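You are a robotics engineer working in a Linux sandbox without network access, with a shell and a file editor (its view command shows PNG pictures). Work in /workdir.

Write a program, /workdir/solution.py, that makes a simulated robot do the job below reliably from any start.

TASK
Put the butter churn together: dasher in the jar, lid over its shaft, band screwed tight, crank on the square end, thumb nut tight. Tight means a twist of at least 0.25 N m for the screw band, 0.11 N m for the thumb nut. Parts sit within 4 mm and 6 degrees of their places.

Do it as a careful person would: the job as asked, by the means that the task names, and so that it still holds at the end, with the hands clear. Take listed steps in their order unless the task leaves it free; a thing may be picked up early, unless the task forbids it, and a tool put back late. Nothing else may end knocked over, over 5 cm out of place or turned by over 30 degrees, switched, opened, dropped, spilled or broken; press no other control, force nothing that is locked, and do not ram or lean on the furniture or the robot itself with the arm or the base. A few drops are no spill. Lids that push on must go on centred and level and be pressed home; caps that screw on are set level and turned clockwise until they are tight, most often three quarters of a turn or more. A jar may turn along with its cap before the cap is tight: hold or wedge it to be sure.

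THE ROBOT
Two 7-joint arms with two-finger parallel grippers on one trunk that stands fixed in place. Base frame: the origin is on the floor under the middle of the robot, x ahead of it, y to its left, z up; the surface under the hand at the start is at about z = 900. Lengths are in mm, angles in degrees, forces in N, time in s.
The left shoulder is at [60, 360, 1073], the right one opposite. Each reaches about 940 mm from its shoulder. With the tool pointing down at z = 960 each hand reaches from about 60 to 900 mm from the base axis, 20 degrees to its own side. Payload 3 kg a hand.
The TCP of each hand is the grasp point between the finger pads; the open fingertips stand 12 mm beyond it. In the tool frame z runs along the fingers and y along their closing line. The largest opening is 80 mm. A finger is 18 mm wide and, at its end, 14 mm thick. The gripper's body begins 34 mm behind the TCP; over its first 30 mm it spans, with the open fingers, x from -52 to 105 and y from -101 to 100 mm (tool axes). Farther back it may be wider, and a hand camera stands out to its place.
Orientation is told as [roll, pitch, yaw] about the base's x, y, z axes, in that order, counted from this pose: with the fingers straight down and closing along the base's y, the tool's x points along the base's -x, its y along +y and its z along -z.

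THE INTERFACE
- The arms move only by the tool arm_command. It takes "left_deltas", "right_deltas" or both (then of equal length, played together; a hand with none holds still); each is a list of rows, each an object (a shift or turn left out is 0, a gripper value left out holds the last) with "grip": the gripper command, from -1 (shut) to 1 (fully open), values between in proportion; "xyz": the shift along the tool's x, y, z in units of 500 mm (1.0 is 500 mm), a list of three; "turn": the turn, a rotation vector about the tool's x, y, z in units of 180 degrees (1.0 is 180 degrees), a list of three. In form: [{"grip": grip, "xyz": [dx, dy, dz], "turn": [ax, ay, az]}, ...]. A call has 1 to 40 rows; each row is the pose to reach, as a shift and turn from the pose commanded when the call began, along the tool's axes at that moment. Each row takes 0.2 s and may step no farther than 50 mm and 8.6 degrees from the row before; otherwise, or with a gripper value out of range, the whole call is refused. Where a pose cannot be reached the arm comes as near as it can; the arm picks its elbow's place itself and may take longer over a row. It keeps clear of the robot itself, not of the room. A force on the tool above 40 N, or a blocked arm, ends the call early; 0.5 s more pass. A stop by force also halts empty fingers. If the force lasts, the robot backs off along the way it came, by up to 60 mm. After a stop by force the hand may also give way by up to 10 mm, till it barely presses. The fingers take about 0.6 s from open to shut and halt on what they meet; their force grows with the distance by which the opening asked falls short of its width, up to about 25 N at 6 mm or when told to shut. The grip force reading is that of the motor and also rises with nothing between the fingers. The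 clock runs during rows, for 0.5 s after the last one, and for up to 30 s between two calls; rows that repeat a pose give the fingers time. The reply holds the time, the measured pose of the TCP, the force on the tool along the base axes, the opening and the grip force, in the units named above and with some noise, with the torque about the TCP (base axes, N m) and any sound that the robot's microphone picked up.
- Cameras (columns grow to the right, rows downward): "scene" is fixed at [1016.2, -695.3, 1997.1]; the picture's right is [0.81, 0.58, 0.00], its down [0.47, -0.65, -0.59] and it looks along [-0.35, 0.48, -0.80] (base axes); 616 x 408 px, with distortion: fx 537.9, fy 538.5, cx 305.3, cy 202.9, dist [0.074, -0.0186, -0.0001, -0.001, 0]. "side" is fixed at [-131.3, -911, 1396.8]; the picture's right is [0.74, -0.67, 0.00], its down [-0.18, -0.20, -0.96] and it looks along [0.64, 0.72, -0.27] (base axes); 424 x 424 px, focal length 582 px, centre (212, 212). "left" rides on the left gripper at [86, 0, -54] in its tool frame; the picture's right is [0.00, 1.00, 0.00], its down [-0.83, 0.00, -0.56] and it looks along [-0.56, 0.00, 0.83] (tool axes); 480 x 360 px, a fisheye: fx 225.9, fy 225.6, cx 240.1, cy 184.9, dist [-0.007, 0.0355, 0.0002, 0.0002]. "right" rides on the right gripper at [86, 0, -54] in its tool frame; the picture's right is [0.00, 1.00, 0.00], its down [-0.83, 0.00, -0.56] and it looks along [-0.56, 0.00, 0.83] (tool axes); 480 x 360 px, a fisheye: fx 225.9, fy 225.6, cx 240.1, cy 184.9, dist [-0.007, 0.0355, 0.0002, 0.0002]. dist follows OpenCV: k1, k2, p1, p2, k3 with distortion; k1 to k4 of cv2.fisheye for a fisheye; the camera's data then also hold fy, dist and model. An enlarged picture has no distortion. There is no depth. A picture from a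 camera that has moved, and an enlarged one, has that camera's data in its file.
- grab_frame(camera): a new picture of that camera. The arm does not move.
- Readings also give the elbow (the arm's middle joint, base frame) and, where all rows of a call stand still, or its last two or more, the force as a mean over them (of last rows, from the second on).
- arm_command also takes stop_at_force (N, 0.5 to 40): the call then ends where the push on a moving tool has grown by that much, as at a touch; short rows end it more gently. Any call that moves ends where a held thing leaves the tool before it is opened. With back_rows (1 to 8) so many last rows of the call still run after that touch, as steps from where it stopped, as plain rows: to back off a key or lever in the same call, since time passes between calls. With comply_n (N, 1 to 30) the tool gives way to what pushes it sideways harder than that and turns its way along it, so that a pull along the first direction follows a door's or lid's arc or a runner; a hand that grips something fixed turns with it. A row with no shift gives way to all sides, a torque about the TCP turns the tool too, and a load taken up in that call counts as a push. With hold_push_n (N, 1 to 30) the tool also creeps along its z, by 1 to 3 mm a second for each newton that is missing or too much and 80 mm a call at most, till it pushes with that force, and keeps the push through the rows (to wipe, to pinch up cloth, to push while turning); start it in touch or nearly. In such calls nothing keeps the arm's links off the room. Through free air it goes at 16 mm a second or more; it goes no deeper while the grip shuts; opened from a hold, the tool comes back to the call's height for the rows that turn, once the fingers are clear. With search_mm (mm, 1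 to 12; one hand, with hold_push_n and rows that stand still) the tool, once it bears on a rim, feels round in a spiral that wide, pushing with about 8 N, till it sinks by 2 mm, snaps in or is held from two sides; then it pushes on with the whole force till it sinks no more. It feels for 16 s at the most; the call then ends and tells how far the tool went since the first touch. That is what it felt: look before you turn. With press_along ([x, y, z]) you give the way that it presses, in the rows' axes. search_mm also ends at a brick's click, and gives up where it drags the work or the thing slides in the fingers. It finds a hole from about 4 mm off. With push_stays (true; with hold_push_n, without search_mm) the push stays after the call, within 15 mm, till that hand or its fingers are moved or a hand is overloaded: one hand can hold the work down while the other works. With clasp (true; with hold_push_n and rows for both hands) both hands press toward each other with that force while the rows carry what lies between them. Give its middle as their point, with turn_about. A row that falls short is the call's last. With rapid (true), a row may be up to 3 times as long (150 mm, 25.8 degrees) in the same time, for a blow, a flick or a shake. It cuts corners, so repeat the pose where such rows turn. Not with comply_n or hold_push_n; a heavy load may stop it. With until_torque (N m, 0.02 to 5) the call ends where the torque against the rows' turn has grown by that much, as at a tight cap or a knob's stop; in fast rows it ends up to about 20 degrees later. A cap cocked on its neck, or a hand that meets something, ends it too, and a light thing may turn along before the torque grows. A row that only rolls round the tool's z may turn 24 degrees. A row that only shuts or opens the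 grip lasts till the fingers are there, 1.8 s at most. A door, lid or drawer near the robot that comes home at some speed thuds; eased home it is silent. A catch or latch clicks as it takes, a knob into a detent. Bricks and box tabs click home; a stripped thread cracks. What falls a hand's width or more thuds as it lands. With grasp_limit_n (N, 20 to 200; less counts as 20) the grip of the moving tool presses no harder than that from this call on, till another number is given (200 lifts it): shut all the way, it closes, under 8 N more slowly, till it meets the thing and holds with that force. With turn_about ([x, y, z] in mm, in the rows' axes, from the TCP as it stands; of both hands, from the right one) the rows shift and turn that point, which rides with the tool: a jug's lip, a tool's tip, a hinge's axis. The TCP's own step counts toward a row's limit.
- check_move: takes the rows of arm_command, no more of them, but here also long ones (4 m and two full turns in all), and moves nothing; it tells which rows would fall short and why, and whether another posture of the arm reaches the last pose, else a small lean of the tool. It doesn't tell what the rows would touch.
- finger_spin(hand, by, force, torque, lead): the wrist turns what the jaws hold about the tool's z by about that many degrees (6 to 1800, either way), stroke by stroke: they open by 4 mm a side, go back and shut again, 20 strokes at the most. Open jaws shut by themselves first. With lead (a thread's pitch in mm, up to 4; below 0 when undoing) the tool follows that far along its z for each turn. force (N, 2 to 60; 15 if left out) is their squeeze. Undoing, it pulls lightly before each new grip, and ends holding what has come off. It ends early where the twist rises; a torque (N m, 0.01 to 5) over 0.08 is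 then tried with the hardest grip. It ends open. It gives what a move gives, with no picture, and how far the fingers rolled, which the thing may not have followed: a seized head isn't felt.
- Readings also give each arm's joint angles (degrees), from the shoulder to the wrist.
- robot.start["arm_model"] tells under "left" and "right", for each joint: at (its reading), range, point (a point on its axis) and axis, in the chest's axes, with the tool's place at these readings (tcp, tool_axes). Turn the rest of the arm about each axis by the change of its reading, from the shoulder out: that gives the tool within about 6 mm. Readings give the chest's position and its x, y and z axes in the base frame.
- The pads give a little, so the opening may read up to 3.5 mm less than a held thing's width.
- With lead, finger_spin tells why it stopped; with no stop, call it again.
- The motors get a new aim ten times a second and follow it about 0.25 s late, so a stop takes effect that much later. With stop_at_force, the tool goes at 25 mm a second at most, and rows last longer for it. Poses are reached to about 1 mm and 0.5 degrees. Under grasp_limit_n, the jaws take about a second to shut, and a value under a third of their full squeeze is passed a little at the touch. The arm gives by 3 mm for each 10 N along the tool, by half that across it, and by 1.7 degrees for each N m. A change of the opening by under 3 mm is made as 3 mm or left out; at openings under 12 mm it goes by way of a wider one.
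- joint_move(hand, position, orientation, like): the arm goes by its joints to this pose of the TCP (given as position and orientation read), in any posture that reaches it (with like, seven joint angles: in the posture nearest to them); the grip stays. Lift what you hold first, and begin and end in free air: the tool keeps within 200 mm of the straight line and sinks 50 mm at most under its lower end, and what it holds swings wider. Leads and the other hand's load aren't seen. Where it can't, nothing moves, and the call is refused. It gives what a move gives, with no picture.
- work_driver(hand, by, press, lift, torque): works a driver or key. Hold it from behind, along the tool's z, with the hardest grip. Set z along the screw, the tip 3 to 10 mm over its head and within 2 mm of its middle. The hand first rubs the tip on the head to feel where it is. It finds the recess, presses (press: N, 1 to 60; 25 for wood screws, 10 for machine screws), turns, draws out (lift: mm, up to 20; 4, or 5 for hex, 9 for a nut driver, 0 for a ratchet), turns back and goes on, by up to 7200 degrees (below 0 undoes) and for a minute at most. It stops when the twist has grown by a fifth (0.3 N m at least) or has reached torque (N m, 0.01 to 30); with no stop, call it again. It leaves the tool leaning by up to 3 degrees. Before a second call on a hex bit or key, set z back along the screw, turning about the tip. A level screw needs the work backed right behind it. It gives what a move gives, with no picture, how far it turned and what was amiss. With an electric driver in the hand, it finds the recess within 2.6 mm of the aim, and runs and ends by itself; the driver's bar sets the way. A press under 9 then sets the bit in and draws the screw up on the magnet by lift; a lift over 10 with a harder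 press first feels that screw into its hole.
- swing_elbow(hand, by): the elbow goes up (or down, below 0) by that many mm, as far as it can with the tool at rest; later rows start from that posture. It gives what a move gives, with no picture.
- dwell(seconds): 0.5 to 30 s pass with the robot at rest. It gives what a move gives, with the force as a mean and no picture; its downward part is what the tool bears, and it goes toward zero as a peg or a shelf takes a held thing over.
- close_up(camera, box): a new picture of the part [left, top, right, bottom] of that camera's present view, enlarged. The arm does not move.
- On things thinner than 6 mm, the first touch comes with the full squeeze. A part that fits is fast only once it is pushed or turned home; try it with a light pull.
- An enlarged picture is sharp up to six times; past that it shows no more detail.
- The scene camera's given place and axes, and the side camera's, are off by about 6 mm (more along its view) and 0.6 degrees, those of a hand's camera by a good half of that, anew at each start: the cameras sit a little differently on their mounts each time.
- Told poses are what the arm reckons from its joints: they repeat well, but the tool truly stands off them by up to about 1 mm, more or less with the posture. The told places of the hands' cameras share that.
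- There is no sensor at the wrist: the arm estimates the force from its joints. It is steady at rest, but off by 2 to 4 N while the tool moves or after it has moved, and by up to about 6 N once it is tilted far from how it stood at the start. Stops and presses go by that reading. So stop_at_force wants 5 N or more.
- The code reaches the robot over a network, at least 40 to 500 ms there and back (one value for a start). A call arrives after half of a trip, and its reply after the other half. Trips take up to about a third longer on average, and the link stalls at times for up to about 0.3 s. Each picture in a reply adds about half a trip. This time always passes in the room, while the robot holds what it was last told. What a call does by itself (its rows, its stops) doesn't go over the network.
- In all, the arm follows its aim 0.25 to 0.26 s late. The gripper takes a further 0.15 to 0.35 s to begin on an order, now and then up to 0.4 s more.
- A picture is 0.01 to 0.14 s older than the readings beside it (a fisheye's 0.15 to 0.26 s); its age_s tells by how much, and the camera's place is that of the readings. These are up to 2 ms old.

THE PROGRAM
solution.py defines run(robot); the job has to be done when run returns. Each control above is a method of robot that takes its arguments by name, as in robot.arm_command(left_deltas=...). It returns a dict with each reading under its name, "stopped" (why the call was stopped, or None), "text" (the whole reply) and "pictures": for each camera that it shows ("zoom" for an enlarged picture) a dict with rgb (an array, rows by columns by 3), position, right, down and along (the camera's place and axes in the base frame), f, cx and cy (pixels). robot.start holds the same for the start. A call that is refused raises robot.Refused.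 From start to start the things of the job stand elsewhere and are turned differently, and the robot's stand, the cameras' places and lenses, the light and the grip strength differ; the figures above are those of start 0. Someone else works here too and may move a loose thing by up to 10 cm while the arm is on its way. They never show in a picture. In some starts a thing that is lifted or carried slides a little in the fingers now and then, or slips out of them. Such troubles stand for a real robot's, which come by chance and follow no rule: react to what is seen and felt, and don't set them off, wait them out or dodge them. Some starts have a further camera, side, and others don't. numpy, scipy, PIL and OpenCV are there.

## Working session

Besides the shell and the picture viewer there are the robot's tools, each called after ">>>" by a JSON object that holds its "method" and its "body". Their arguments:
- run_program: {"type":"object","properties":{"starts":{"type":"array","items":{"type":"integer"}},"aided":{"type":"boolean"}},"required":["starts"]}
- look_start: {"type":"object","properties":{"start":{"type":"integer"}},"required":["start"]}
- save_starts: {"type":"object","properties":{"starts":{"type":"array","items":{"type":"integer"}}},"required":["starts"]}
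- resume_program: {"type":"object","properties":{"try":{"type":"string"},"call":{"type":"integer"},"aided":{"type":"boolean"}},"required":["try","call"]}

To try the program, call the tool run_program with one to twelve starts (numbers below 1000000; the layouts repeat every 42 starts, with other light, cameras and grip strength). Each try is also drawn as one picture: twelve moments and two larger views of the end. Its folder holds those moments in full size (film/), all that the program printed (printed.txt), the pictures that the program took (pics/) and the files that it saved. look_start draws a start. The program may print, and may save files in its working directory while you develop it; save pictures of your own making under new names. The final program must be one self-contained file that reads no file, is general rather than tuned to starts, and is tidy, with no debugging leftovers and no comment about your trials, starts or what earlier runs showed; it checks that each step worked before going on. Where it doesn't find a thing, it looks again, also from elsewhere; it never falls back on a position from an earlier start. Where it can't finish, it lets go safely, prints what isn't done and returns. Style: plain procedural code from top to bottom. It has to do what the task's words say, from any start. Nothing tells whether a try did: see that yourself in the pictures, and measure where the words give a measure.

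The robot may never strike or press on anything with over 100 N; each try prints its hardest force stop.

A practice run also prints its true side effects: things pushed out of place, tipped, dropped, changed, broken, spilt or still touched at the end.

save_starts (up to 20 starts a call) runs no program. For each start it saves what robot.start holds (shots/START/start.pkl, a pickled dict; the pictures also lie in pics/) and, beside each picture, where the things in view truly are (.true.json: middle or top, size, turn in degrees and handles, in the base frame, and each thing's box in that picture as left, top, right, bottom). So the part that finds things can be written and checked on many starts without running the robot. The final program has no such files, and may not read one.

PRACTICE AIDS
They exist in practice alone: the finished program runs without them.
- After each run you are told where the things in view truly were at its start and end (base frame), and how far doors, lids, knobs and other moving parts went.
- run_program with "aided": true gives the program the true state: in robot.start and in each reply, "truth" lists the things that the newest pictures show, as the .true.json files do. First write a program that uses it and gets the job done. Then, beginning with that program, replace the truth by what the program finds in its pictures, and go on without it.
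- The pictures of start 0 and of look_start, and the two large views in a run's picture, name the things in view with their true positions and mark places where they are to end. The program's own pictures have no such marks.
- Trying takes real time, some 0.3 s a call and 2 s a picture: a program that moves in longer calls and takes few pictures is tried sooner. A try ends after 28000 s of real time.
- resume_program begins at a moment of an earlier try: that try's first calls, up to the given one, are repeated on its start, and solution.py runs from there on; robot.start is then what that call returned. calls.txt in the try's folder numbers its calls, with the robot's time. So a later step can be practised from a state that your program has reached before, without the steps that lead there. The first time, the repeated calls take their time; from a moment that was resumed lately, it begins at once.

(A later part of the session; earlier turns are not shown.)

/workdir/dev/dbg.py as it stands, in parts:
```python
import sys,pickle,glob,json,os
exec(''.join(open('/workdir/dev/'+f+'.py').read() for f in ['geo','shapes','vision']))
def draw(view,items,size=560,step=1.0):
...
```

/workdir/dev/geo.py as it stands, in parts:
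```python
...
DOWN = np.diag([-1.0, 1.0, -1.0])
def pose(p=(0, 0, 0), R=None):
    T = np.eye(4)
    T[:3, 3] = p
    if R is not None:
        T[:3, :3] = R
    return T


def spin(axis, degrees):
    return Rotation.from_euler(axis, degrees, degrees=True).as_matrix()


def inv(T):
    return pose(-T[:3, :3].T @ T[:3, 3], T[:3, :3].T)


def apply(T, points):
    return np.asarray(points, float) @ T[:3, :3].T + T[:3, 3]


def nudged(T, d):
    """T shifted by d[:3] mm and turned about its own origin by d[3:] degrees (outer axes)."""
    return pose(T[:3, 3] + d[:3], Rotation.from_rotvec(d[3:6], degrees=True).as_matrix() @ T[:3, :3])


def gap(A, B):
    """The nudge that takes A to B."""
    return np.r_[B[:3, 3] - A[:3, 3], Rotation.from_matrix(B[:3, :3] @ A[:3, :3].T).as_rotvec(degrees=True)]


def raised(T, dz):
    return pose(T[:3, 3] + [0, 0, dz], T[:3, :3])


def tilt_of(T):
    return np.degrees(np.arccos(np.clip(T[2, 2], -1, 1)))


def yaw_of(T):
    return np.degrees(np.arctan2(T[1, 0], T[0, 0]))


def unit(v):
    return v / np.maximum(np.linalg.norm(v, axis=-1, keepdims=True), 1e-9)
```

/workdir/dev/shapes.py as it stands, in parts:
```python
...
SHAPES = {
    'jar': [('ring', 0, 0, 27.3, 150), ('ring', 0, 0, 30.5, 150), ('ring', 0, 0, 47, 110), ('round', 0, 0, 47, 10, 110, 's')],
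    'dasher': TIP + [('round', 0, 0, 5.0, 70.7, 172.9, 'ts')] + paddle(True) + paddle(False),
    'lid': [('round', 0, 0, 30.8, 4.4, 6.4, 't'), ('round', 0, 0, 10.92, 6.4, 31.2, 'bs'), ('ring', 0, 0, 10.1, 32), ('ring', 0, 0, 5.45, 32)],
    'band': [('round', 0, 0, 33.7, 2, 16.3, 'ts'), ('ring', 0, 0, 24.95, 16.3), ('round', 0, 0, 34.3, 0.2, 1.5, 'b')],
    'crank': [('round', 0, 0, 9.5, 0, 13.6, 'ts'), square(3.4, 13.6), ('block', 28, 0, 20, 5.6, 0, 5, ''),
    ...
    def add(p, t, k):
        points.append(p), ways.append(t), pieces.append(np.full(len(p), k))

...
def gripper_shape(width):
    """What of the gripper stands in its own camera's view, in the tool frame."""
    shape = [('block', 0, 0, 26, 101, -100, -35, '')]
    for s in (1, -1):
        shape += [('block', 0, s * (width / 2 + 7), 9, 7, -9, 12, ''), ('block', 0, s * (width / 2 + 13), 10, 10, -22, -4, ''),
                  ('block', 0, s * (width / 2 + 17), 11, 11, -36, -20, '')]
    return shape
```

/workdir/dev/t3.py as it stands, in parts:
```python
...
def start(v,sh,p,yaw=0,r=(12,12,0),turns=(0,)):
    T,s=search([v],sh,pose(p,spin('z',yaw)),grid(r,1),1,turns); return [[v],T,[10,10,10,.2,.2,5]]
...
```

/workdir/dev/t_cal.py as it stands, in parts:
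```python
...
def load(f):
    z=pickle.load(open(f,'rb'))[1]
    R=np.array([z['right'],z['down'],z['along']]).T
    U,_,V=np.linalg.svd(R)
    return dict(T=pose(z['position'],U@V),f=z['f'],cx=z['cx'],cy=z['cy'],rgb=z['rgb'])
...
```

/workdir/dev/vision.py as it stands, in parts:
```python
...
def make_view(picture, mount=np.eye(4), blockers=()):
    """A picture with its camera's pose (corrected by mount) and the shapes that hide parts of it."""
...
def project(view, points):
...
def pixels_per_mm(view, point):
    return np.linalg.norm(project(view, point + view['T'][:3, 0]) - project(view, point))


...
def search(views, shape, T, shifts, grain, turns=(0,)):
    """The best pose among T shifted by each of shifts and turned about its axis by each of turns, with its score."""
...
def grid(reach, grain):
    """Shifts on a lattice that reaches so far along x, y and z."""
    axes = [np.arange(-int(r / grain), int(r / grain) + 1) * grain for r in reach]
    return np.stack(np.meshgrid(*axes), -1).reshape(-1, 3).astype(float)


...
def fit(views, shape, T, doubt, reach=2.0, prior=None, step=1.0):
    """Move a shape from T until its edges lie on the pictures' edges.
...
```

```bash
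mkdir -p /workdir/dev && cd /workdir/dev && cat > t6.py <<'EOF'
exec(open('/workdir/dev/dbg.py').read())
AM,LOG=pickle.load(open('/workdir/runs/008_start2/log.pkl','rb'))
CH=pose([0,0,1073])
def fk(m,q):
    T=CH.copy(); pts=[];axs=[]
    for a,p,d in zip(np.array(m['axis']),np.array(m['point']),np.radians(np.array(q)-m['at'])):
        pts.append(apply(T,p)); axs.append(T[:3,:3]@a)
        R=cv2.Rodrigues(a/np.linalg.norm(a)*d)[0]; T=T@pose(p-R@p,R)
    return T@pose(m['tcp'],np.array(m['tool_axes']).T),np.array(pts),np.array(axs)
def step(m,q,T,W,lam,k=0,q0=None):
    lo,hi=np.array(m['range']).T
    for it in range(6):
        F,p,a=fk(m,q); e=gap(F,T); e=np.r_[e[:3]/1000,np.radians(e[3:])]
        J=np.vstack([np.cross(a,F[:3,3]-p).T/1000,a.T])
        Jp=(W[:,None]*J.T)@np.linalg.inv(J@(W[:,None]*J.T)+lam*np.eye(6))
        dq=Jp@e
        if k and it==0: dq=dq+k*(np.eye(7)-Jp@J)@np.radians(q0-q)
        q=np.clip(q+np.degrees(dq),lo,hi)
    return q
for hi,h in enumerate(('left','right')):
    m=AM[h]
    print(h,[round(np.linalg.norm(gap(fk(m,l[4+hi])[0],l[2+hi])[:3]),1) for l in LOG[::4]])
    for i in range(1,len(LOG)):
        q=np.array(LOG[i-1][4+hi]); A=fk(m,q)[0]; B=fk(m,LOG[i][4+hi])[0]; d=gap(A,B); n=LOG[i][6]*2
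        for j in range(1,n+1): q=step(m,q,nudged(A,d*j/n),np.ones(7),1e-4)
        print(i,np.array(LOG[i][4+hi]),(q-LOG[i][4+hi]).round(0))
EOF
python3 t6.py
```

```text
left [np.float64(0.2), np.float64(0.2), np.float64(0.3), np.float64(0.6), np.float64(1.0), np.float64(0.7), np.float64(0.5), np.float64(1.2), np.float64(0.5), np.float64(0.7), np.float64(0.8), np.float64(0.5)]
1 [  1.8  21.9  12.   76.1  -4.7  82.3 -26.4] [-0.  0.  0. -0. -0.  0.  0.]
2 [ -1.5  22.6  16.6  75.6  -6.5  82.9 -65.2] [-0.  0.  0. -0. -0.  0.  0.]
3 [  -5.2   22.5   21.4   76.4   -8.2   82.3 -104.3] [-0.  0.  0. -0. -0.  0.  0.]
4 [  -8.9   23.7   26.2   75.5  -10.    83.2 -143.3] [-0.  0.  0. -0. -0.  0.  0.]
5 [ -12.6   24.1   31.3   76.1  -12.5   83.1 -182.6] [-0.  0.  0. -0. -0.  0.  0.]
6 [ -34.9   40.8   71.6   73.5  -38.4   91.3 -209. ] [  9. -11. -20.   1.  15.  -5.   0.]
7 [ -33.6   36.    65.5   75.3  -32.1   87.9 -171.6] [-0.  0.  1. -0. -1.  0.  0.]
8 [-26.4  30.4  52.5  74.9 -23.8  85.9 -96.3] [ 0. -0. -0.  0.  0. -0. -0.]
9 [-19.1  26.6  40.7  75.3 -16.8  84.4 -19.8] [ 0. -0. -0.  0.  0. -0. -0.]
10 [-14.8  24.9  34.4  75.8 -14.   83.5  18.8] [-0.  0.  1. -0. -0.  0.  0.]
11 [-10.4  23.3  28.1  76.5 -11.1  82.4  57.2] [-1.  0.  1. -0. -0.  0.  0.]
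12 [-6.  23.1 22.5 75.7 -8.6 83.1 95.9] [-0.  0.  1. -0. -0.  0.  0.]
13 [-14.4  25.1  34.1  75.3 -13.7  83.8  18.4] [ 1. -0. -1.  0.  1. -0. -0.]
14 [-19.7   3.3  29.9 118.4 -31.2  16.   36.4] [-1.  0.  1. -0. -0.  0.  0.]
15 [-13.    5.5  28.4 110.8 -51.5  38.   73.1] [-0.  0.  0. -0. -0.  0.  0.]
16 [ -5.8  12.2  28.6 100.  -55.4  63.2  93.1] [-0.  0.  1. -0. -0.  0.  0.]
17 [  0.1  24.1  29.8  81.8 -55.5  89.5 107.7] [ 2. -0. -3.  0.  1. -1. -0.]
18 [ 10.5  39.9  24.2  54.4 -53.6 113.3 118.5] [-0.  0.  1. -0. -0.  0.  0.]
19 [ -6.6  12.4  29.6  99.6 -55.6  63.8  93. ] [-2.  0.  2. -0. -0.  0.  0.]
20 [-18.9   3.2  29.1 118.5 -30.9  16.1  36.1] [-1.  0.  1. -0. -0.  0.  0.]
21 [-37.1   4.3  49.7 118.7  23.   15.7 -33. ] [ 9. -1. -9. -0.  2.  0. -1.]
22 [-43.9   7.8  53.9 111.7  40.   33.7 -68.1] [-1.  0.  1.  0. -0. -0.  0.]
23 [-45.2  17.4  53.8 101.   33.7  53.7 -83.5] [-0.  0.  0.  0. -0. -0.  0.]
24 [-40.   31.2  52.7  83.1  21.4  76.3 -93.1] [-0.  0.  0.  0. -0. -0.  0.]
25 [ -27.6   46.8   51.2   56.2    9.   101.7 -102.4] [-0.  0.  0.  0. -0. -0.  0.]
26 [ -12.4   60.8   48.8   23.5    2.   121.9 -105.2] [-3. -3.  1.  7.  1. -3. -0.]
27 [-40.4  31.4  53.4  83.4  20.9  75.7 -93. ] [ 74.  68. -15. -77. -18.  91.  13.]
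28 [-43.6   7.7  53.5 111.6  40.2  34.2 -68.3] [-1.  0.  1.  0. -0. -0.  0.]
29 [-22.9   3.7  33.2 118.  -32.8  16.5  37.8] [-0.  0.  0. -0. -0.  0.  0.]
30 [-13.5  24.4  32.6  76.1 -13.   83.1  18. ] [-3.  1.  4. -0. -2.  0.  1.]
31 [-23.4  28.   47.1  75.7 -20.1  84.6 -78.1] [ 0. -0. -0.  0.  0. -0. -0.]
32 [ -0.1  30.2  34.   73.4 -57.6  99.7 -67.4] [-1.  0.  1. -0. -1.  0.  0.]
33 [ 13.6  49.8  26.   37.  -58.1 123.3 -61. ] [-0.  0.  1. -0. -1.  0.  0.]
34 [ -1.3  30.1  35.5  74.2 -58.6  99.7 -67. ] [ 1. -0. -2.  0.  1. -1. -0.]
35 [-12.1  17.1  39.1  94.6 -58.5  73.9 -80.3] [-1.  0.  1. -0. -0.  0.  0.]
36 [-21.1   8.1  39.6 107.6 -55.5  47.  -98.4] [-1.  0.  1. -0. -0.  0.  0.]
37 [ -27.9    4.2   39.5  115.7  -42.5   23.5 -127.8] [-1.  0.  1. -0. -0.  0.  0.]
38 [ -45.3    5.    57.1  120.5   -0.1   11.6 -185.5] [ 6. -1. -6. -0.  3.  0. -2.]
39 [ -69.9   26.8   85.4  116.2   -7.8   21.9 -208.9] [ 0. -1. -0.  0.  1. -0. -0.]
40 [ -64.9   69.    99.   104.2  -47.7   51.9 -208.7] [-1. -5. -2.  1.  6. -3. -0.]
41 [ -51.6   98.7  120.1   96.   -73.2   81.7 -208.5] [ -6. -13. -11.   1.  14. -11.  -0.]
42 [ -64.5   79.6  105.5  110.1  -81.6   56.  -169.9] [  6.  15.   9.  -0. -13.  14.   0.]
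43 [ -62.2   57.7  101.4  112.   -97.9   67.6 -110.1] [ 0.  1.  0.  0. -0.  1. -0.]
44 [-37.9  45.6  86.9  92.  -88.4  99.8 -75. ] [-0.  0.  0. -0. -0.  0.  0.]
45 [-20.5  48.3  76.5  73.4 -85.8 116.7 -61.8] [ 0. -0. -0.  0.  0. -0. -0.]
46 [-37.7  57.1  92.4  71.8 -58.6 101.9  38.2] [-0. -0. -0.  0.  0. -0. -0.]
right [np.float64(0.8), np.float64(0.5), np.float64(0.1), np.float64(0.7), np.float64(0.6), np.float64(0.4), np.float64(0.7), np.float64(0.5), np.float64(0.6), np.float64(0.7), np.float64(0.8), np.float64(0.5)]
1 [ 17.4  -6.3   1.  127.6   0.2  58.7 -21.7] [ 0.  0. -0.  0. -0. -0.  0.]
2 [ 19.1  -6.3  -0.7 127.5  -0.1  58.8 -61.5] [ 0. -0. -0. -0. -0.  0.  0.]
3 [  20.8   -6.3   -2.3  127.6   -0.4   58.8 -101.1] [ 0. -0. -0. -0. -0.  0.  0.]
4 [  22.5   -6.4   -3.9  127.7   -0.6   58.6 -141. ] [ 0. -0. -0. -0. -0.  0.  0.]
5 [  24.3   -6.5   -5.7  127.9   -0.8   58.5 -181.4] [ 0. -0. -0. -0. -0.  0.  0.]
6 [ 111.4  -55.5  -75.1  123.3  -53.5   82.2 -183.1] [-79.  49.  61.   4.  52. -24. -26.]
7 [ 108.7  -47.1  -76.1  124.   -47.    76.6 -146.7] [ 0. -0.  0. -0. -0.  0.  0.]
8 [100.6 -29.7 -74.7 125.9 -31.3  66.2 -78.4] [-0.  0.  0.  0.  0. -0. -0.]
9 [ 85.8 -15.5 -64.3 127.3 -15.9  60.3  -9.3] [ 1. -0. -0. -0. -0.  0.  0.]
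10 [ 79.6 -12.5 -58.6 127.4 -12.7  59.9  27.9] [-0.  0.  0.  0.  0. -0. -0.]
11 [ 72.  -10.4 -51.7 127.7  -9.5  58.9  65.5] [ 2. -1. -2. -0. -1.  0.  1.]
12 [ 68.4  -9.8 -48.3 127.6  -8.5  59.3 104.8] [-1.  0.  1.  0.  0. -0. -0.]
13 [ 78.8 -12.  -58.  127.3 -11.8  59.8  27.3] [-1.  0.  1.  0.  0. -0. -0.]
14 [ 49.  -18.3 -34.1 147.2 -82.5  18.6  86.5] [ 0. -0. -0. -0. -0.  0.  0.]
15 [ 49.9 -16.  -25.1 143.9 -71.8  40.7 102. ] [ 1. -0. -1. -0. -0.  0.  0.]
16 [ 51.1  -8.9 -19.9 135.5 -58.   59.7 113.4] [ 1. -0. -1. -0. -0.  0.  0.]
17 [-61.9 -42.9  84.6 127.4  -2.6  59.3  93.4] [ 113.   43. -103.   -3.  -42.   16.   26.]
18 [-76.2 -48.7  92.  112.9   5.6  80.7 103.9] [-0.  2.  1.  0. -2. -0.  1.]
19 [-50.5 -40.9  75.5 140.1  -5.6  37.5  78. ] [ 0.  0. -0. -0. -0.  0.  0.]
20 [-27.8 -22.7  45.4 155.9 -17.2  -2.7  39.3] [ 0.  0. -0. -0. -0.  0.  0.]
21 [ 38.5 -15.6 -26.  156.3 -23.5  -6.5  10.9] [ 0.  0. -0. -0. -0.  0.  0.]
22 [ 79.1 -35.2 -69.7 153.1 -26.3   5.5 -20. ] [ 0. -0. -0. -0. -1.  0.  0.]
23 [ 88.9 -53.6 -78.5 145.2 -26.5  27.2 -44.6] [ 0. -1. -0. -0. -2.  0.  1.]
24 [ 97.1 -63.9 -81.3 133.4 -24.   51.6 -64.7] [ 0. -0.  0. -0. -0.  0.  0.]
25 [107.4 -67.2 -83.4 119.7 -22.4  73.6 -81.6] [ 0. -0.  0. -0. -0.  0.  0.]
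26 [115.4 -67.9 -85.1 110.1 -22.7  87.8 -92.3] [ 0. -0.  0. -0. -0.  0.  0.]
27 [ 96.9 -63.3 -81.1 133.5 -23.9  51.1 -64.3] [-0.  0. -0.  0.  0. -0. -0.]
28 [ 79.1 -34.9 -69.2 153.1 -24.5   5.7 -21.2] [-0.  0.  0.  0.  0. -0. -0.]
29 [-27.4 -22.2  43.4 155.2 -25.5  -2.5  46.2] [ -1.  -1.   4.   1.  13.  -0. -10.]
30 [  3.   -6.5  15.2 127.6   1.7  58.9  16.6] [ 1.  0. -1.  0. -0. -0.  0.]
31 [  8.4  -6.5   9.9 127.7   1.1  58.5 -82.3] [-0. -0.  0. -0.  0.  0. -0.]
32 [ 13.6   3.7  19.5 119.1 -42.   82.  -51.1] [-0.  0.  0. -0. -0.  0.  0.]
33 [ 14.3  12.7  18.  105.9 -32.9  97.7 -36.2] [-0.  0.  0. -0. -0.  0.  0.]
34 [ 13.6   3.4  19.5 119.7 -42.4  81.6 -51.4] [-0.  0.  0. -0. -0.  0.  0.]
35 [ 12.8  -6.1  18.2 132.2 -50.1  62.2 -64.8] [-0. -0.  0.  0.  0. -0. -0.]
36 [ 11.6 -13.5  13.6 142.7 -59.9  39.8 -78.3] [-0. -0.  0.  0.  0. -0. -0.]
37 [  9.8 -16.    6.3 147.9 -69.4  16.5 -92.9] [-0. -0.  0.  0.  0. -0. -0.]
38 [  15.3  -13.1   -8.   150.2  -66.3   -4.9 -121. ] [-0. -0.  0.  0.  0. -0. -0.]
39 [  77.   -30.6  -70.2  152.2  -47.5    1.8 -172.8] [-0.  0.  0.  0.  1. -0. -1.]
40 [  90.2  -61.2  -80.6  145.5  -49.8   28.  -201.3] [-1.  3.  0.  1.  4. -2. -3.]
41 [  98.   -88.7  -78.8  137.6  -61.    55.9 -208.7] [-1.  6. -1.  1.  5. -5. -0.]
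42 [  91.8  -70.   -78.9  146.7  -91.3   37.4 -149.2] [ 0. -1.  0.  0. -0.  0. -0.]
43 [  96.7  -52.2  -67.   146.9 -100.    63.8  -87.1] [-0.  0.  0. -0.  0. -0.  0.]
44 [116.8 -29.5 -75.7 129.4 -72.1  87.1 -53.7] [ 0. -0. -0. -0. -0.  0.  0.]
45 [136.3 -23.6 -95.  117.1 -57.6  96.8 -41. ] [ 0.  0. -0.  0.  0. -0. -0.]
46 [ 96.3 -23.8 -72.4 126.7 -25.4  63.3  37.7] [ 0. -0. -0. -0. -0.  0.  0.]
```

```bash
cd /workdir; python3 -c "
import cv2,numpy as np,glob,os
f=[f'shots/{s}/pics/000_side.png' for s in range(30) if os.path.exists(f'shots/{s}/pics/000_side.png')]
print(f)
ims=[cv2.resize(cv2.imread(x),(424,424)) for x in f[:8]]
cv2.imwrite('v/a.png',np.vstack([np.hstack(ims[:4]),np.hstack(ims[4:8])]))
"; cat lst.py | head -30; python3 - <<'EOF'
import json,glob,numpy as np
for s in range(30):
    T={}
    for f in glob.glob(f'/workdir/shots/{s}/pics/*.true.json'):
        for t in json.load(open(f))['things']: T[t['name']]=t
    o=f'{s:2d} '
    for n in ['churn jar','wooden dasher','churn lid','screw band','crank','thumb nut','mesh strainer']:
        t=T.get(n)
        if t:
            c=t['centre']; dl=np.hypot(c[0]-60,c[1]-360); dr=np.hypot(c[0]-60,c[1]+360)
            o+=f"{n.split()[-1][:3]}({c[0]:.0f},{c[1]:.0f})"+(f"L{dl:.0f}R{dr:.0f} " if n!='mesh strainer' else '')
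        else: o+='? '
    print(o)
EOF
```

```text
['shots/0/pics/000_side.png', 'shots/1/pics/000_side.png', 'shots/2/pics/000_side.png', 'shots/3/pics/000_side.png', 'shots/4/pics/000_side.png', 'shots/5/pics/000_side.png', 'shots/6/pics/000_side.png', 'shots/7/pics/000_side.png', 'shots/8/pics/000_side.png', 'shots/9/pics/000_side.png', 'shots/10/pics/000_side.png', 'shots/11/pics/000_side.png', 'shots/12/pics/000_side.png', 'shots/13/pics/000_side.png', 'shots/14/pics/000_side.png', 'shots/15/pics/000_side.png', 'shots/16/pics/000_side.png', 'shots/17/pics/000_side.png', 'shots/18/pics/000_side.png', 'shots/19/pics/000_side.png', 'shots/20/pics/000_side.png', 'shots/21/pics/000_side.png', 'shots/22/pics/000_side.png', 'shots/23/pics/000_side.png', 'shots/24/pics/000_side.png', 'shots/25/pics/000_side.png', 'shots/26/pics/000_side.png', 'shots/27/pics/000_side.png', 'shots/28/pics/000_side.png', 'shots/29/pics/000_side.png']
import pickle,json,glob,sys,os
P=['churn jar','wooden dasher','churn lid','screw band','crank','thumb nut']
for i in range(30):
    s=pickle.load(open(f'shots/{i}/start.pkl','rb'))
    T={}
    for f in glob.glob(f'shots/{i}/pics/*.true.json'):
        for t in json.load(open(f))['things']: T[t['name']]=t
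    r=lambda v:[int(x) for x in v]
    print('==',i,r(s['left_position']),r(s['right_position']),int(s['chest position'][2]),'side' in s['pictures'], r(s['pictures']['scene']['position']))
    print('   ',' '.join(f"{n.split()[-1]}{r(T[n]['centre'])}y{int(T[n]['yaw'])}" if n in T else n+'?' for n in P))
    print('    ',[ (n,T[n].get('size')) for n in P if n in T and T[n].get('size') not in ([94,94,150],[51,51,198],[62,62,32],[69,69,16],[74,19,42],[21,21,14])], [n for n in T if n not in P])
 0 jar(662,-11)L707R696 das(790,-9)L818R810 lid(673,147)L649R795 ban(714,-316)L941R655 cra(711,-212)L867R668 nut(770,-102)L847R755 str(920,-341)
 1 jar(688,-37)L743R706 das(779,82)L771R844 lid(689,125)L671R794 ban(757,-218)L905R711 cra(809,-8)L835R828 nut(706,-318)L936R647 ? 
 2 jar(755,25)L772R795 das(769,181)L731R892 lid(773,282)L717R959 ban(796,-121)L879R774 cra(701,-130)L807R681 nut(907,-127)L977R878 ? 
 3 jar(508,197)L477R715 das(586,72)L600R681 lid(667,-127)L778R650 ban(541,-216)L750R502 cra(590,-37)L662R621 nut(667,-13)L712R699 str(770,-341)
 4 jar(733,-99)L815R722 das(651,134)L633R770 lid(652,39)L673R714 ban(611,-108)L723R606 cra(793,65)L790R847 nut(658,-260)L861R606 ? 
 5 jar(762,-71)L824R759 das(686,194)L648R836 lid(725,82)L721R798 ban(697,-225)L865R651 cra(788,-281)L970R732 nut(709,-351)L963R649 str(920,-391)
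 6 jar(669,-41)L729R687 das(644,192)L608R804 lid(577,89)L584R685 ban(617,-189)L782R583 cra(565,-7)L624R616 nut(578,-115)L703R573 str(820,-341)
 7 jar(611,155)L588R754 das(587,48)L612R666 lid(603,294)L547R850 ban(561,-187)L742R530 cra(546,-66)L646R568 nut(682,45)L697R742 str(770,-241)
 8 jar(649,1)L690R691 das(721,129)L700R822 lid(591,168)L565R749 ban(735,-184)L867R698 cra(738,-310)L953R680 nut(746,-63)L806R748 str(870,-341)
 9 jar(555,68)L575R654 das(644,200)L606R809 lid(545,256)L496R784 ban(597,-171)L755R569 cra(675,84)L674R759 nut(578,-47)L659R605 str(770,-241)
10 jar(590,56)L611R674 das(693,120)L677R794 lid(649,251)L599R849 ban(614,-152)L754R592 cra(584,-269)L819R532 nut(678,-32)L732R700 str(820,-291)
11 jar(661,-7)L704R697 das(647,239)L599R839 lid(573,105)L573R692 ban(659,-301)L892R602 cra(673,-115)L775R660 nut(649,103)L643R749 str(820,-291)
12 jar(761,63)L761R819 das(827,176)L789R936 lid(742,276)L687R933 ban(652,-133)L770R634 cra(757,-97)L833R745 nut(725,-168)L849R692 ? 
13 jar(672,7)L707R714 das(731,138)L707R836 lid(613,131)L599R740 ban(605,-120)L726R596 cra(700,-175)L834R666 nut(597,-304)L854R540 str(820,-341)
14 jar(592,46)L618R669 das(672,161)L644R804 lid(520,207)L485R730 ban(583,-233)L791R538 cra(698,-120)L798R682 nut(534,-95)L657R543 str(770,-291)
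15 jar(636,-123)L752R623 das(757,49)L763R808 lid(662,141)L641R783 ban(756,-120)L845R736 cra(624,-342)L900R564 nut(796,-247)L954R745 ? 
16 jar(719,-54)L778R727 das(580,-92)L689R585 lid(733,202)L691R877 ban(632,105)L626R737 cra(639,-187)L797R604 nut(737,-266)L922R683 ? 
17 jar(586,279)L532R828 das(701,246)L651R882 lid(593,171)L566R752 ban(610,13)L650R665 cra(669,-204)L830R629 nut(749,43)L758R798 str(820,-241)
18 jar(752,45)L760R802 das(809,200)L766R935 lid(705,208)L663R859 ban(809,-241)L960R758 cra(896,-177)L994R856 nut(810,-335)L1023R750 ? 
19 jar(573,4)L624R629 das(595,117)L588R717 lid(596,-183)L763R564 ban(684,-73)L760R687 cra(711,-228)L877R664 nut(732,13)L756R769 str(820,-341)
20 jar(537,13)L590R606 das(661,24)L689R713 lid(550,129)L542R692 ban(547,-232)L767R504 cra(606,-314)L867R548 nut(527,-127)L675R522 str(770,-291)
21 jar(609,13)L649R664 das(739,-18)L777R760 lid(562,141)L548R709 ban(603,-175)L762R574 cra(711,-126)L812R692 nut(688,119)L673R790 str(820,-291)
22 jar(645,-34)L705R670 das(679,81)L679R760 lid(623,-178)L779R592 ban(583,-351)L883R523 cra(725,-235)L892R677 nut(531,-91)L652R542 str(820,-391)
23 jar(709,-19)L752R733 das(645,132)L628R764 lid(689,-149)L809R663 ban(637,-273)L857R584 cra(613,-102)L721R610 nut(765,-266)L943R711 ? 
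24 jar(583,160)L560R738 das(677,325)L618R922 lid(691,158)L663R816 ban(620,-93)L720R620 cra(636,-4)L681R677 nut(621,58)L637R700 str(820,-241)
25 jar(710,81)L707R785 das(793,309)L735R992 lid(830,168)L794R934 ban(752,-49)L804R759 cra(889,13)L899R909 nut(820,-130)L904R794 ? 
26 jar(620,140)L602R751 das(677,0)L714R714 lid(639,261)L587R849 ban(699,-119)L799R683 cra(582,-312)L851R524 nut(574,-61)L664R595 str(820,-291)
27 jar(711,1)L743R744 das(688,238)L640R867 lid(676,151)L650R800 ban(663,-328)L915R604 cra(692,-145)L809R668 nut(603,-200)L780R566 ? 
28 jar(663,-98)L757R657 das(574,4)L625R630 lid(679,82)L679R761 ban(619,-290)L857R563 cra(757,-193)L890R717 nut(537,-138)L690R526 str(820,-391)
29 jar(695,54)L705R758 das(687,306)L629R915 lid(663,166)L633R800 ban(639,-98)L738R636 cra(728,-64)L791R731 nut(745,-161)L861R713 str(870,-241)
```

View /workdir/v/a.png

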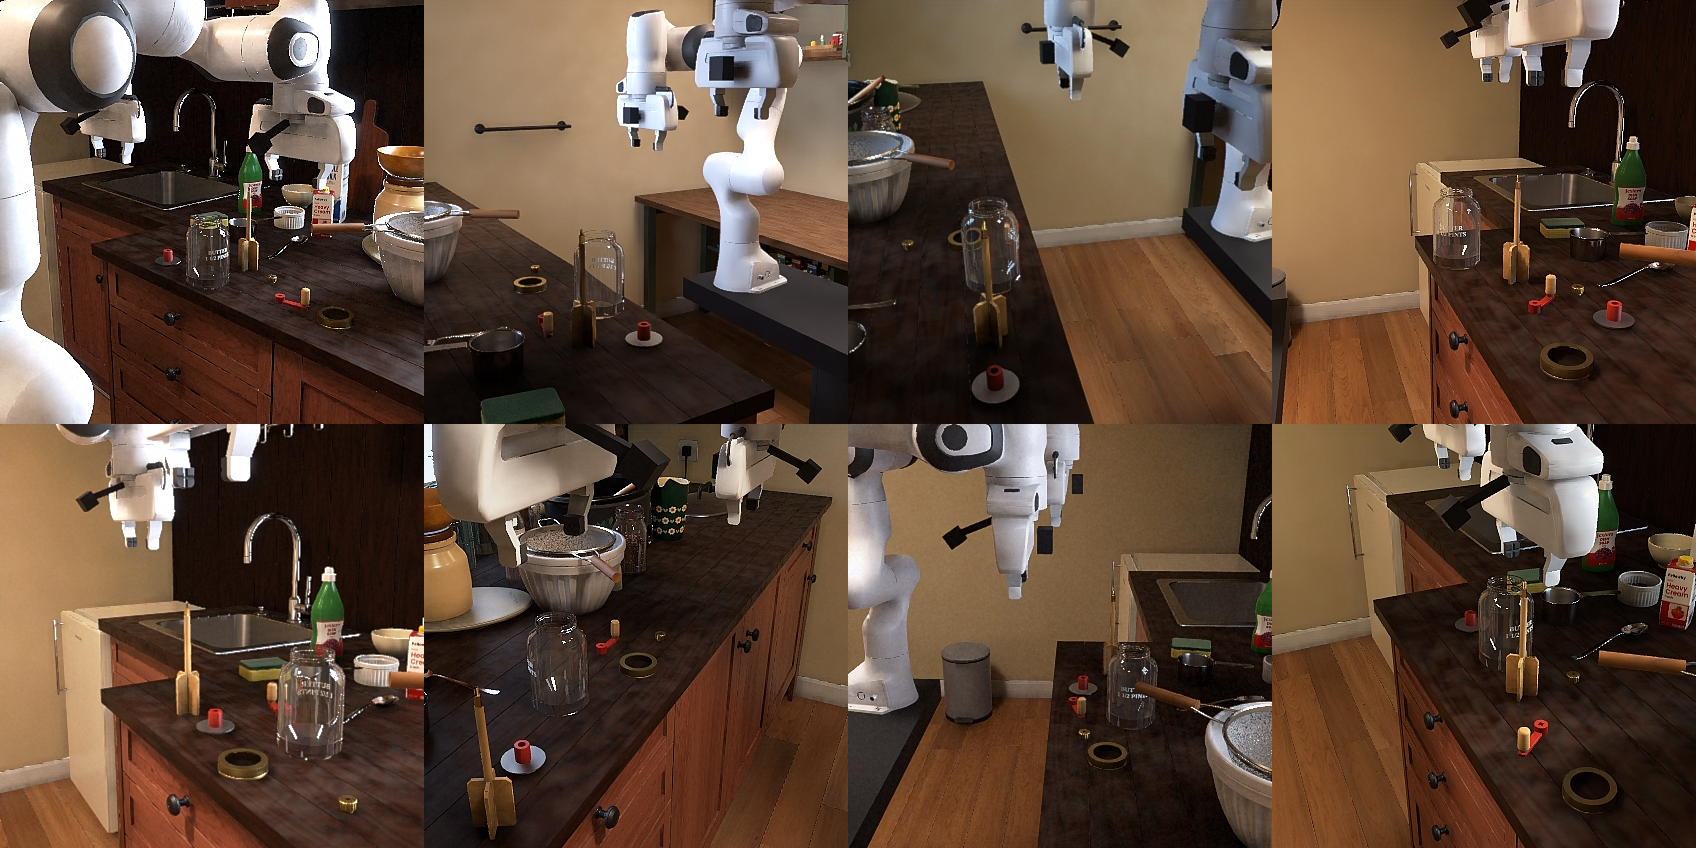

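```bash
cd /workdir/dev && cat > arm.py <<'EOF'


# ---------------------------------------------------------------- the arms' geometry
# A stance is a tool pose written as x, y, z, yaw, lean, roll. With a positive lean the camera's side of the hand dips.


def pose_of(stances):
    stances = np.asarray(stances, float)
    T = np.zeros(stances.shape[:-1] + (4, 4))
    turn = Rotation.from_euler('ZYX', stances[..., 3:].reshape(-1, 3) * [1, -1, 1], degrees=True).as_matrix()
    T[..., :3, :3], T[..., :3, 3], T[..., 3, 3] = (turn @ DOWN).reshape(T[..., :3, :3].shape), stances[..., :3], 1
    return T


def stance_of(hand, T):
    """The stance of a tool pose, with the yaw counted the way the wrist can turn."""
    angles = Rotation.from_matrix((T[..., :3, :3] @ DOWN).reshape(-1, 3, 3)).as_euler('ZYX', degrees=True) * [1, -1, 1]
    stances = np.concatenate([T[..., :3, 3], angles.reshape(T.shape[:-2] + (3,))], -1)
    middle = bearing(hand, stances) + (45 if hand == 'right' else -45)
    stances[..., 3] = (stances[..., 3] - middle + 180) % 360 - 180 + middle
    return stances


def shoulder(hand):
    return apply(STATE['chest'], STATE['arms'][hand]['point'][0])


def bearing(hand, points):
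    way = np.asarray(points)[..., :2] - shoulder(hand)[:2]
    return np.degrees(np.arctan2(way[..., 1], way[..., 0]))


def links(hand, q):
    """For rows of joint angles: the tool's axes and place, and a point on each joint with its axis."""
    arm = STATE['arms'][hand]
    R, p = np.tile(STATE['chest'][:3, :3], (len(q), 1, 1)), STATE['chest'][:3, 3]
    points, axes = [], []
    for axis, point, angle in zip(unit(np.array(arm['axis'])), np.array(arm['point']), np.radians(q - arm['at']).T):
        points.append(R @ point + p), axes.append(R @ axis)
        R = R @ Rotation.from_rotvec(angle[:, None] * axis).as_matrix()
        p = points[-1] - R @ point
    return R @ np.array(arm['tool_axes']).T, R @ arm['tcp'] + p, np.stack(points, 1), np.stack(axes, 1)


def follow(hand, q, routes):
    """Play routes of stances through from the joint angles q, as the arm would.

    Returns the joint angles at each stance and the ease up to there: the least distance in degrees from a joint's end,
    from the stretched arm and from a swinging shoulder. It is negative where the arm would fall short.
    """
    low, high = np.array(STATE['arms'][hand]['range']).T + np.array([[0, 0, 0, 22, 0, 0, 0], [0] * 7])
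    q = np.tile(q, (len(routes), 1)) if np.ndim(q) == 1 else np.array(q, float)
    ease, angles, eases = np.full(len(q), 99.0), [], []
    for a, b in zip(routes.swapaxes(0, 1), routes.swapaxes(0, 1)[1:]):
        count = int((abs(b - a) / [30, 30, 30, 9, 6, 6]).max()) + 1
        for share in np.r_[np.arange(1, count + 1) / count, 1]:
            T = pose_of(a + share * (b - a))
            R, p, points, axes = links(hand, q)
            miss = np.c_[(T[:, :3, 3] - p) / 1000, Rotation.from_matrix(T[:, :3, :3] @ R.swapaxes(1, 2)).as_rotvec()]
            J = np.concatenate([np.cross(axes, p[:, None] - points) / 1000, axes], 2)
            step = np.degrees(J @ np.linalg.solve(J.swapaxes(1, 2) @ J + 1e-5 * np.eye(6), miss[..., None]))[..., 0]
            q = q + np.clip(step, -40, 40)
            ease = np.minimum(ease, np.minimum(np.minimum(q - low, high - q).min(1), 2 * (30 - abs(step).max(1))))
        angles.append(q), eases.append(ease)
    return np.stack(angles, 1), np.stack(eases, 1)
EOF
cat > t7.py <<'EOF'
exec(open('/workdir/dev/dbg.py').read()); exec(open('/workdir/dev/arm.py').read())
import time
def load(s):
    st=pickle.load(open(f'/workdir/shots/{s}/start.pkl','rb'))
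    T={}
    for f in glob.glob(f'/workdir/shots/{s}/pics/*.true.json'):
        for t in json.load(open(f))['things']:
            if t['name']!='lid': T[t['name'].split()[-1]]=t
    return st,T
if __name__=='__main__':
  for s in [20,0,3,17,2,12,15,25,28]:
    st,T=load(s); STATE={'arms':st['arm_model'],'chest':pose(st['chest position'],np.array(st['chest axes']).T)}
    J=np.array(T['jar']['centre'][:2])
    for h in ('left','right'):
        q0=np.array(st[h+'_joint angles']); s0=np.r_[st[h+'_position'],0,0,0]; az=bearing(h,J); sg=1 if h=='right' else -1
        for lean in (40,-40):
            ys=az+sg*np.arange(-120,230,10)
            R=np.array([[s0,np.r_[(s0[:2]+J)/2,1170,y,lean/2,0],np.r_[J,1150,y,lean,0],np.r_[J,1053,y,lean,0]] for y in ys])
            t=time.time(); q,e=follow(h,q0,R)
            print(s,h[0],int(np.linalg.norm(J-shoulder(h)[:2])),f'{lean:3d}',''.join('.' if x<0 else str(min(9,int(x/5))) for x in e[:,-1]),'%.2f'%(time.time()-t))
EOF
python3 t7.py
```

```text
20 l 590  40 ....02346777677889999999987532121.. 0.02
20 l 590 -40 4679999875321235689999998877752.... 0.02
20 r 605  40 ....013467766788888888889753....0.. 0.02
20 r 605 -40 56899997530...03578899999988874.... 0.02
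0 l 707  40 ..012345788888999999974............ 0.02
0 l 707 -40 24674...............479999888750... 0.02
0 r 695  40 ...023457888789999999862........... 0.02
0 r 695 -40 457862.............1589999988530... 0.02
3 l 476  40 ....02454332223445667899999986531.. 0.02
3 l 476 -40 35789999999999999999987655433220... 0.02
3 r 714  40 ...01245799988999999963............ 0.02
3 r 714 -40 35663...............36899999742.... 0.03
17 l 532  40 ....02356554445667789999999976421.. 0.02
17 l 532 -40 35789999998888899999999887665543... 0.02
17 r 827  40 ......1468899998751................ 0.03
17 r 827 -40 1.......................14678641... 0.02
2 l 771  40 ....24568999999999863.............. 0.02
2 l 771 -40 343...................3688998740... 0.02
2 r 794  40 .....367999999999863............... 0.02
2 r 794 -40 23.....................368998853... 0.02
12 l 761  40 ....34568999999999974.............. 0.02
12 l 761 -40 344...................4789998630... 0.02
12 r 818  40 ......3578899998763................ 0.02
12 r 818 -40 2.......................35788752... 0.02
15 l 751  40 ...1345689998999999851............. 0.03
15 l 751 -40 3451.................15899998641... 0.02
15 r 622  40 ....01346778778888999998752........ 0.02
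15 r 622 -40 457998753.......357789999888874.... 0.02
25 l 707  40 ...01245777888999999874............ 0.03
25 l 707 -40 35674...............46788888874.... 0.03
25 r 785  40 .....467999999999974............... 0.03
25 r 785 -40 24.....................478998742... 0.03
28 l 757  40 ....34568999999999975.............. 0.02
28 l 757 -40 345...................4799998641... 0.02
28 r 657  40 ...0123568887899999999974.......... 0.02
28 r 657 -40 4679974...........4689999998863.... 0.02
```

```bash
cd /workdir/dev && cat > motion.py <<'EOF'


# ---------------------------------------------------------------- moving and looking


def act(control, **arguments):
    reply = getattr(STATE['robot'], control)(**arguments)
    if 'left_position' in reply:
        STATE['read'] = reply
    return reply


def reading(hand, what):
    return np.array(STATE['read'][hand + '_' + what], float)


def tool(hand):
    return pose(reading(hand, 'position'), spin('xyz', reading(hand, 'orientation')) @ DOWN)


def commanded(hand):
    return STATE['aims'].setdefault(hand, (tool(hand), 1))[0]


def send(hand, poses, opening=None, **options):
    """One call through these tool poses. Keeps track of the commanded pose, from which the next rows count."""
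    start, rows = commanded(hand), []
    for T in poses:
        d = gap(np.eye(4), inv(start) @ T)
        rows.append({'xyz': (d[:3] / 500).tolist(), 'turn': (d[3:] / 180).tolist()})
        if opening is not None:
            rows[-1]['grip'] = float(np.clip(opening / 40 - 1, -1, 1))
    reply = act('arm_command', **{hand + '_deltas': rows}, **options)
    miss, count = gap(poses[-1], tool(hand)), STATE['aims'].pop(hand)[1]
    arrived = not reply['stopped'] and 'out of reach' not in reply['text']
    if arrived and 'hold_push_n' not in options and np.linalg.norm(miss[:3]) < 2.5 and np.linalg.norm(miss[3:]) < 1.3:
        STATE['aims'][hand] = (nudged(poses[-1], miss / (count + 1)), min(count + 1, 6))
    return arrived


def move(hand, targets, opening=None, step=45.0, rest=0, **options):
    """Go through one or more tool poses in straight lines. Tells whether the hand got there."""
    corners = stance_of(hand, np.array([commanded(hand)] + list(np.reshape(targets, (-1, 4, 4)))))
    rows = []
    for a, b in zip(corners, corners[1:]):
        turn = np.hypot(b[3] - a[3], np.linalg.norm(b[4:] - a[4:])) + 0.7 * abs(b[5] - a[5])
        count = int(max(np.linalg.norm(b[:3] - a[:3]) / step, turn / 8.0)) + 1
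        rows += [a + (b - a) * k / count for k in range(1, count + 1)]
    rows += rows[-1:] * rest
    while rows:
        first = stance_of(hand, commanded(hand))
        count = min([40, len(rows)] + [k for k, row in enumerate(rows) if k and abs(row[3:] - first[3:]).sum() > 170])
        poses, rows = list(pose_of(rows[:count])), rows[count:]
        away = gap(commanded(hand), poses[0])
        if np.linalg.norm(away[:3]) > 49 or np.linalg.norm(away[3:]) > 8.4:
            poses, rows = [nudged(commanded(hand), away / 2)] + poses[:-1], [stance_of(hand, poses[-1])] + rows
        if not send(hand, poses, opening, **options):
            return False
    return True


def jaws(hand, opening, **options):
    """Drive the fingers to this opening and return the width they then have."""
    act('arm_command', **{hand + '_deltas': [{'grip': float(np.clip(opening / 40 - 1, -1, 1))}]}, **options)
    return float(reading(hand, 'grip_width'))


def turned(T, centre, degrees, rise=0.0):
    """T turned about the upright line through centre."""
    return pose(np.add(centre, [0, 0, rise]), spin('z', degrees)) @ pose(-np.asarray(centre)) @ T


def hand_view(hand, picture):
    return make_view(picture, STATE['mounts'][hand], [(gripper_shape(reading(hand, 'grip_width')), tool(hand))])


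def zoom(hand, centre, radius):
    """An enlarged view of the surroundings of a point from this hand's camera."""
    lens = dict(STATE['lenses'][hand], T=tool(hand) @ STATE['cameras'][hand] @ STATE['mounts'][hand])
    uv, size = project(lens, centre), lens['rgb'].shape[1::-1]
    half = np.clip(radius * pixels_per_mm(lens, centre), 40, 170)
    uv = np.clip(uv, half, np.array(size) - half)
    return hand_view(hand, act('close_up', camera=hand, box=np.r_[uv - half, uv + half].round().astype(int).tolist())['pictures']['zoom'])


def begin(robot):
    STATE.clear()
    STATE.update(robot=robot, read=robot.start, aims={}, arms=robot.start['arm_model'],
                 chest=pose(robot.start['chest position'], np.array(robot.start['chest axes']).T),
                 mounts={hand: np.eye(4) for hand in HANDS}, lenses={hand: make_view(robot.start['pictures'][hand]) for hand in HANDS})
    STATE['cameras'] = {hand: inv(tool(hand)) @ STATE['lenses'][hand]['told'] for hand in HANDS}
EOF
cat > head.py <<'EOF'
import cv2
import numpy as np
from scipy import ndimage
from scipy.optimize import least_squares
from scipy.spatial.transform import Rotation

HANDS = ('left', 'right')
STATE = {}
EOF
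sed -i '1,4d' geo.py
sed -i "s/for f in \['geo','shapes','vision'\]/for f in ['head','geo','shapes','vision']/" dbg.py
cat > xp.py <<'EOF'

import pickle, types
np.set_printoptions(suppress=True, linewidth=170, precision=2)
def aim(p, yaw=0.0, lean=0.0): return pose_of(np.r_[p, yaw, lean, 0])
def say(tag, hand):
    r = STATE['read']
    print(tag, 't', r['time_s'], r[hand + '_position'], stance_of(hand, tool(hand))[3:].round(1), 'F', r[hand + '_force'], 'M', r[hand + '_moment'], 'w', r[hand + '_grip_width'], r[hand + '_grip_force'], (r['stopped'] or '')[:110])
    x = [l for l in r['text'].split('\n') if not l.startswith(('left_', 'right_', 'chest', 'time_s', 'left joints', 'right joints', 'truth', 'stopped'))]
    if x: print('   TEXT', x)
def truth(r=None):
    r = r or act('grab_frame', camera='scene')
    return {t['name'].split()[-1]: t for t in r['truth'] if t['name'] != 'lid'}
def tell(names=None):
    T = truth()
    print('   TRUTH', ' '.join(f"{k}{[int(x) for x in T[k]['centre']]}y{T[k]['yaw']:.0f}t{T[k]['tilt']}" for k in (names or SHAPES) if k in T))
MID = {'jar': (0, 0, 135), 'dasher': (0, 0, 170), 'lid': (0, 0, 14), 'band': (0, 0, 8), 'crank': (25, 0, 15), 'nut': (0, 0, 7)}
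RAD = {'jar': 55, 'dasher': 40, 'lid': 42, 'band': 45, 'crank': 48, 'nut': 22}
def look(hand, centre, radius, name):
    v = zoom(hand, np.array(centre, float), radius)
    STATE['n'] = STATE.get('n', 0) + 1
    pickle.dump(dict(v, tool=tool(hand), tone=None), open('v%03d_%s.pkl' % (STATE['n'], name), 'wb'))
    return v
def locate(hand, name, T, reach=8, turns=(0,), doubt=(5, 5, 0.5, 0, 0, 5), shape=None, v=None):
    shape = shape or SHAPES[name]
    v = v or look(hand, apply(T, MID[name]), RAD[name], name)
    T1, s = search([v], shape, T, grid([reach, reach, 0], 1), 1, turns)
    T1, su = fit([v], shape, T1, np.array(doubt, float), prior=T1)
    print('locate', name, T1[:3, 3].round(2), 'yaw %.1f tilt %.1f score %.2f sup %.2f' % (yaw_of(T1), tilt_of(T1), s, su))
    return T1, v
def in_hand(hand, name, G, v=None):
    T = tool(hand) @ G
    v = v or look(hand, apply(T, MID[name]), RAD[name], 'h_' + name)
    T1, s = search([v], SHAPES[name], T, grid([3, 2, 3], 1), 1)
    T1, su = fit([v], SHAPES[name], T1, np.array([3, 3, 3, 3, 3, 3.0]), prior=T)
    print('in hand', name, gap(T, T1).round(2), 'score %.2f sup %.2f' % (s, su))
    return inv(tool(hand)) @ T1
def resume(robot, s):
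    st = pickle.load(open('/workdir/shots/%d/start.pkl' % s, 'rb'))
    begin(types.SimpleNamespace(start=st)); STATE['robot'] = robot; STATE['read'] = robot.start
EOF
cat >> dbg.py <<'EOF'
def LV(f):
    v=pickle.load(open(sorted(glob.glob(f))[0],'rb')); v['tone']=np.log(v['rgb'].astype(np.float32)+40); v['slopes']={}; return v
EOF
cat > e7.py <<'EOF'
def run(robot):
    resume(robot, 20)
    STATE['mounts'] = pickle.load(open('/workdir/runs/005_start20/mount.pkl', 'rb'))
    P, J, D, L = pickle.load(open('/workdir/runs/005_start20/state.pkl', 'rb'))
    h = 'right'; B = P['band']
    print(reading(h, 'joint angles'))
    g = aim(B[:3, 3] + [0, 0, 14.5], 150, -42) @ pose([0, 0, -3])
    move(h, [aim([520, -232, 1150], 100), aim([520, -232, 1150], 150, -42), raised(g, 50)], rest=1)
    print(reading(h, 'joint angles'))
    B, v = locate(h, 'band', B, doubt=(3, 3, 3, 0, 0, 0))
    g = aim(B[:3, 3] + [0, 0, 14.5], 150, -42) @ pose([0, 0, -3])
    move(h, g, step=10); jaws(h, 0); say('gripped', h)
    G = inv(tool(h)) @ B
    goal = pose([537, 13, 900], spin('z', yaw_of(B) + 25)) @ inv(G)
    move(h, [raised(g, 230), raised(goal, 215)], step=30, rest=1)
    v = look(h, apply(tool(h) @ G, MID['band']), 48, 'both')
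    G = in_hand(h, 'band', G, v)
    v['blockers'].append((SHAPES['band'][:0], tool(h) @ G))
    L, v = locate(h, 'lid', pose([537, 13, 1044.5]), doubt=(3, 3, 3, 1, 1, 0))
    c = L[:3, 3]
    goal = pose([c[0], c[1], 900], spin('z', yaw_of(B) + 25)) @ inv(G)
    move(h, raised(goal, 160), step=15, rest=1)
    v = look(h, apply(tool(h) @ G, MID['band']), 48, 'both')
    G = in_hand(h, 'band', G, v)
    L, v = locate(h, 'lid', L, doubt=(3, 3, 3, 1, 1, 0), v=v, shape=SHAPES['lid'][1:])
    c = L[:3, 3]
    goal = pose([c[0], c[1], 900], spin('z', yaw_of(B) + 25)) @ inv(G)
    move(h, raised(goal, 156)); say('over', h)
    move(h, raised(goal, 130), step=1.5, stop_at_force=6); say('seat', h)
    print('band foot', (tool(h) @ G)[:3, 3] - c)
    tell(); look(h, c, 50, 'band_on')
    for k in range(7):
        T0 = commanded(h); down = (T0[:3, :3].T @ [0, 0, -1]).tolist()
        send(h, [T0] * 4, hold_push_n=12, press_along=down); say('push', h)
        T = commanded(h)
        ok = send(h, [turned(T, c, -5 * i) for i in range(1, 19)], hold_push_n=12, press_along=down, until_torque=0.4); say('turn', h)
        print('band foot', (tool(h) @ G)[:3, 3] - c, reading(h, 'joint angles')); tell(['jar', 'dasher', 'lid', 'band'])
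        act('dwell', seconds=0.5); say('dwell', h)
        jaws(h, 80); say('open', h)
        act('dwell', seconds=0.5); say('dwell', h)
        if not ok: break
        T = commanded(h); back = stance_of(h, T0)[3] - stance_of(h, T)[3]
        move(h, [turned(T, c, back * i / 6) for i in range(1, 7)]); jaws(h, 0); say('grip', h)
    tell()
    pickle.dump((c, G), open('state.pkl', 'wb'))
EOF
cat > b.sh <<'EOF'
#!/bin/bash
cd /workdir/dev; cat head.py geo.py shapes.py vision.py arm.py motion.py xp.py $1.py > ../solution.py; python3 -m py_compile ../solution.py
EOF
chmod +x b.sh; ./b.sh e7
```

```text
(no output)
```

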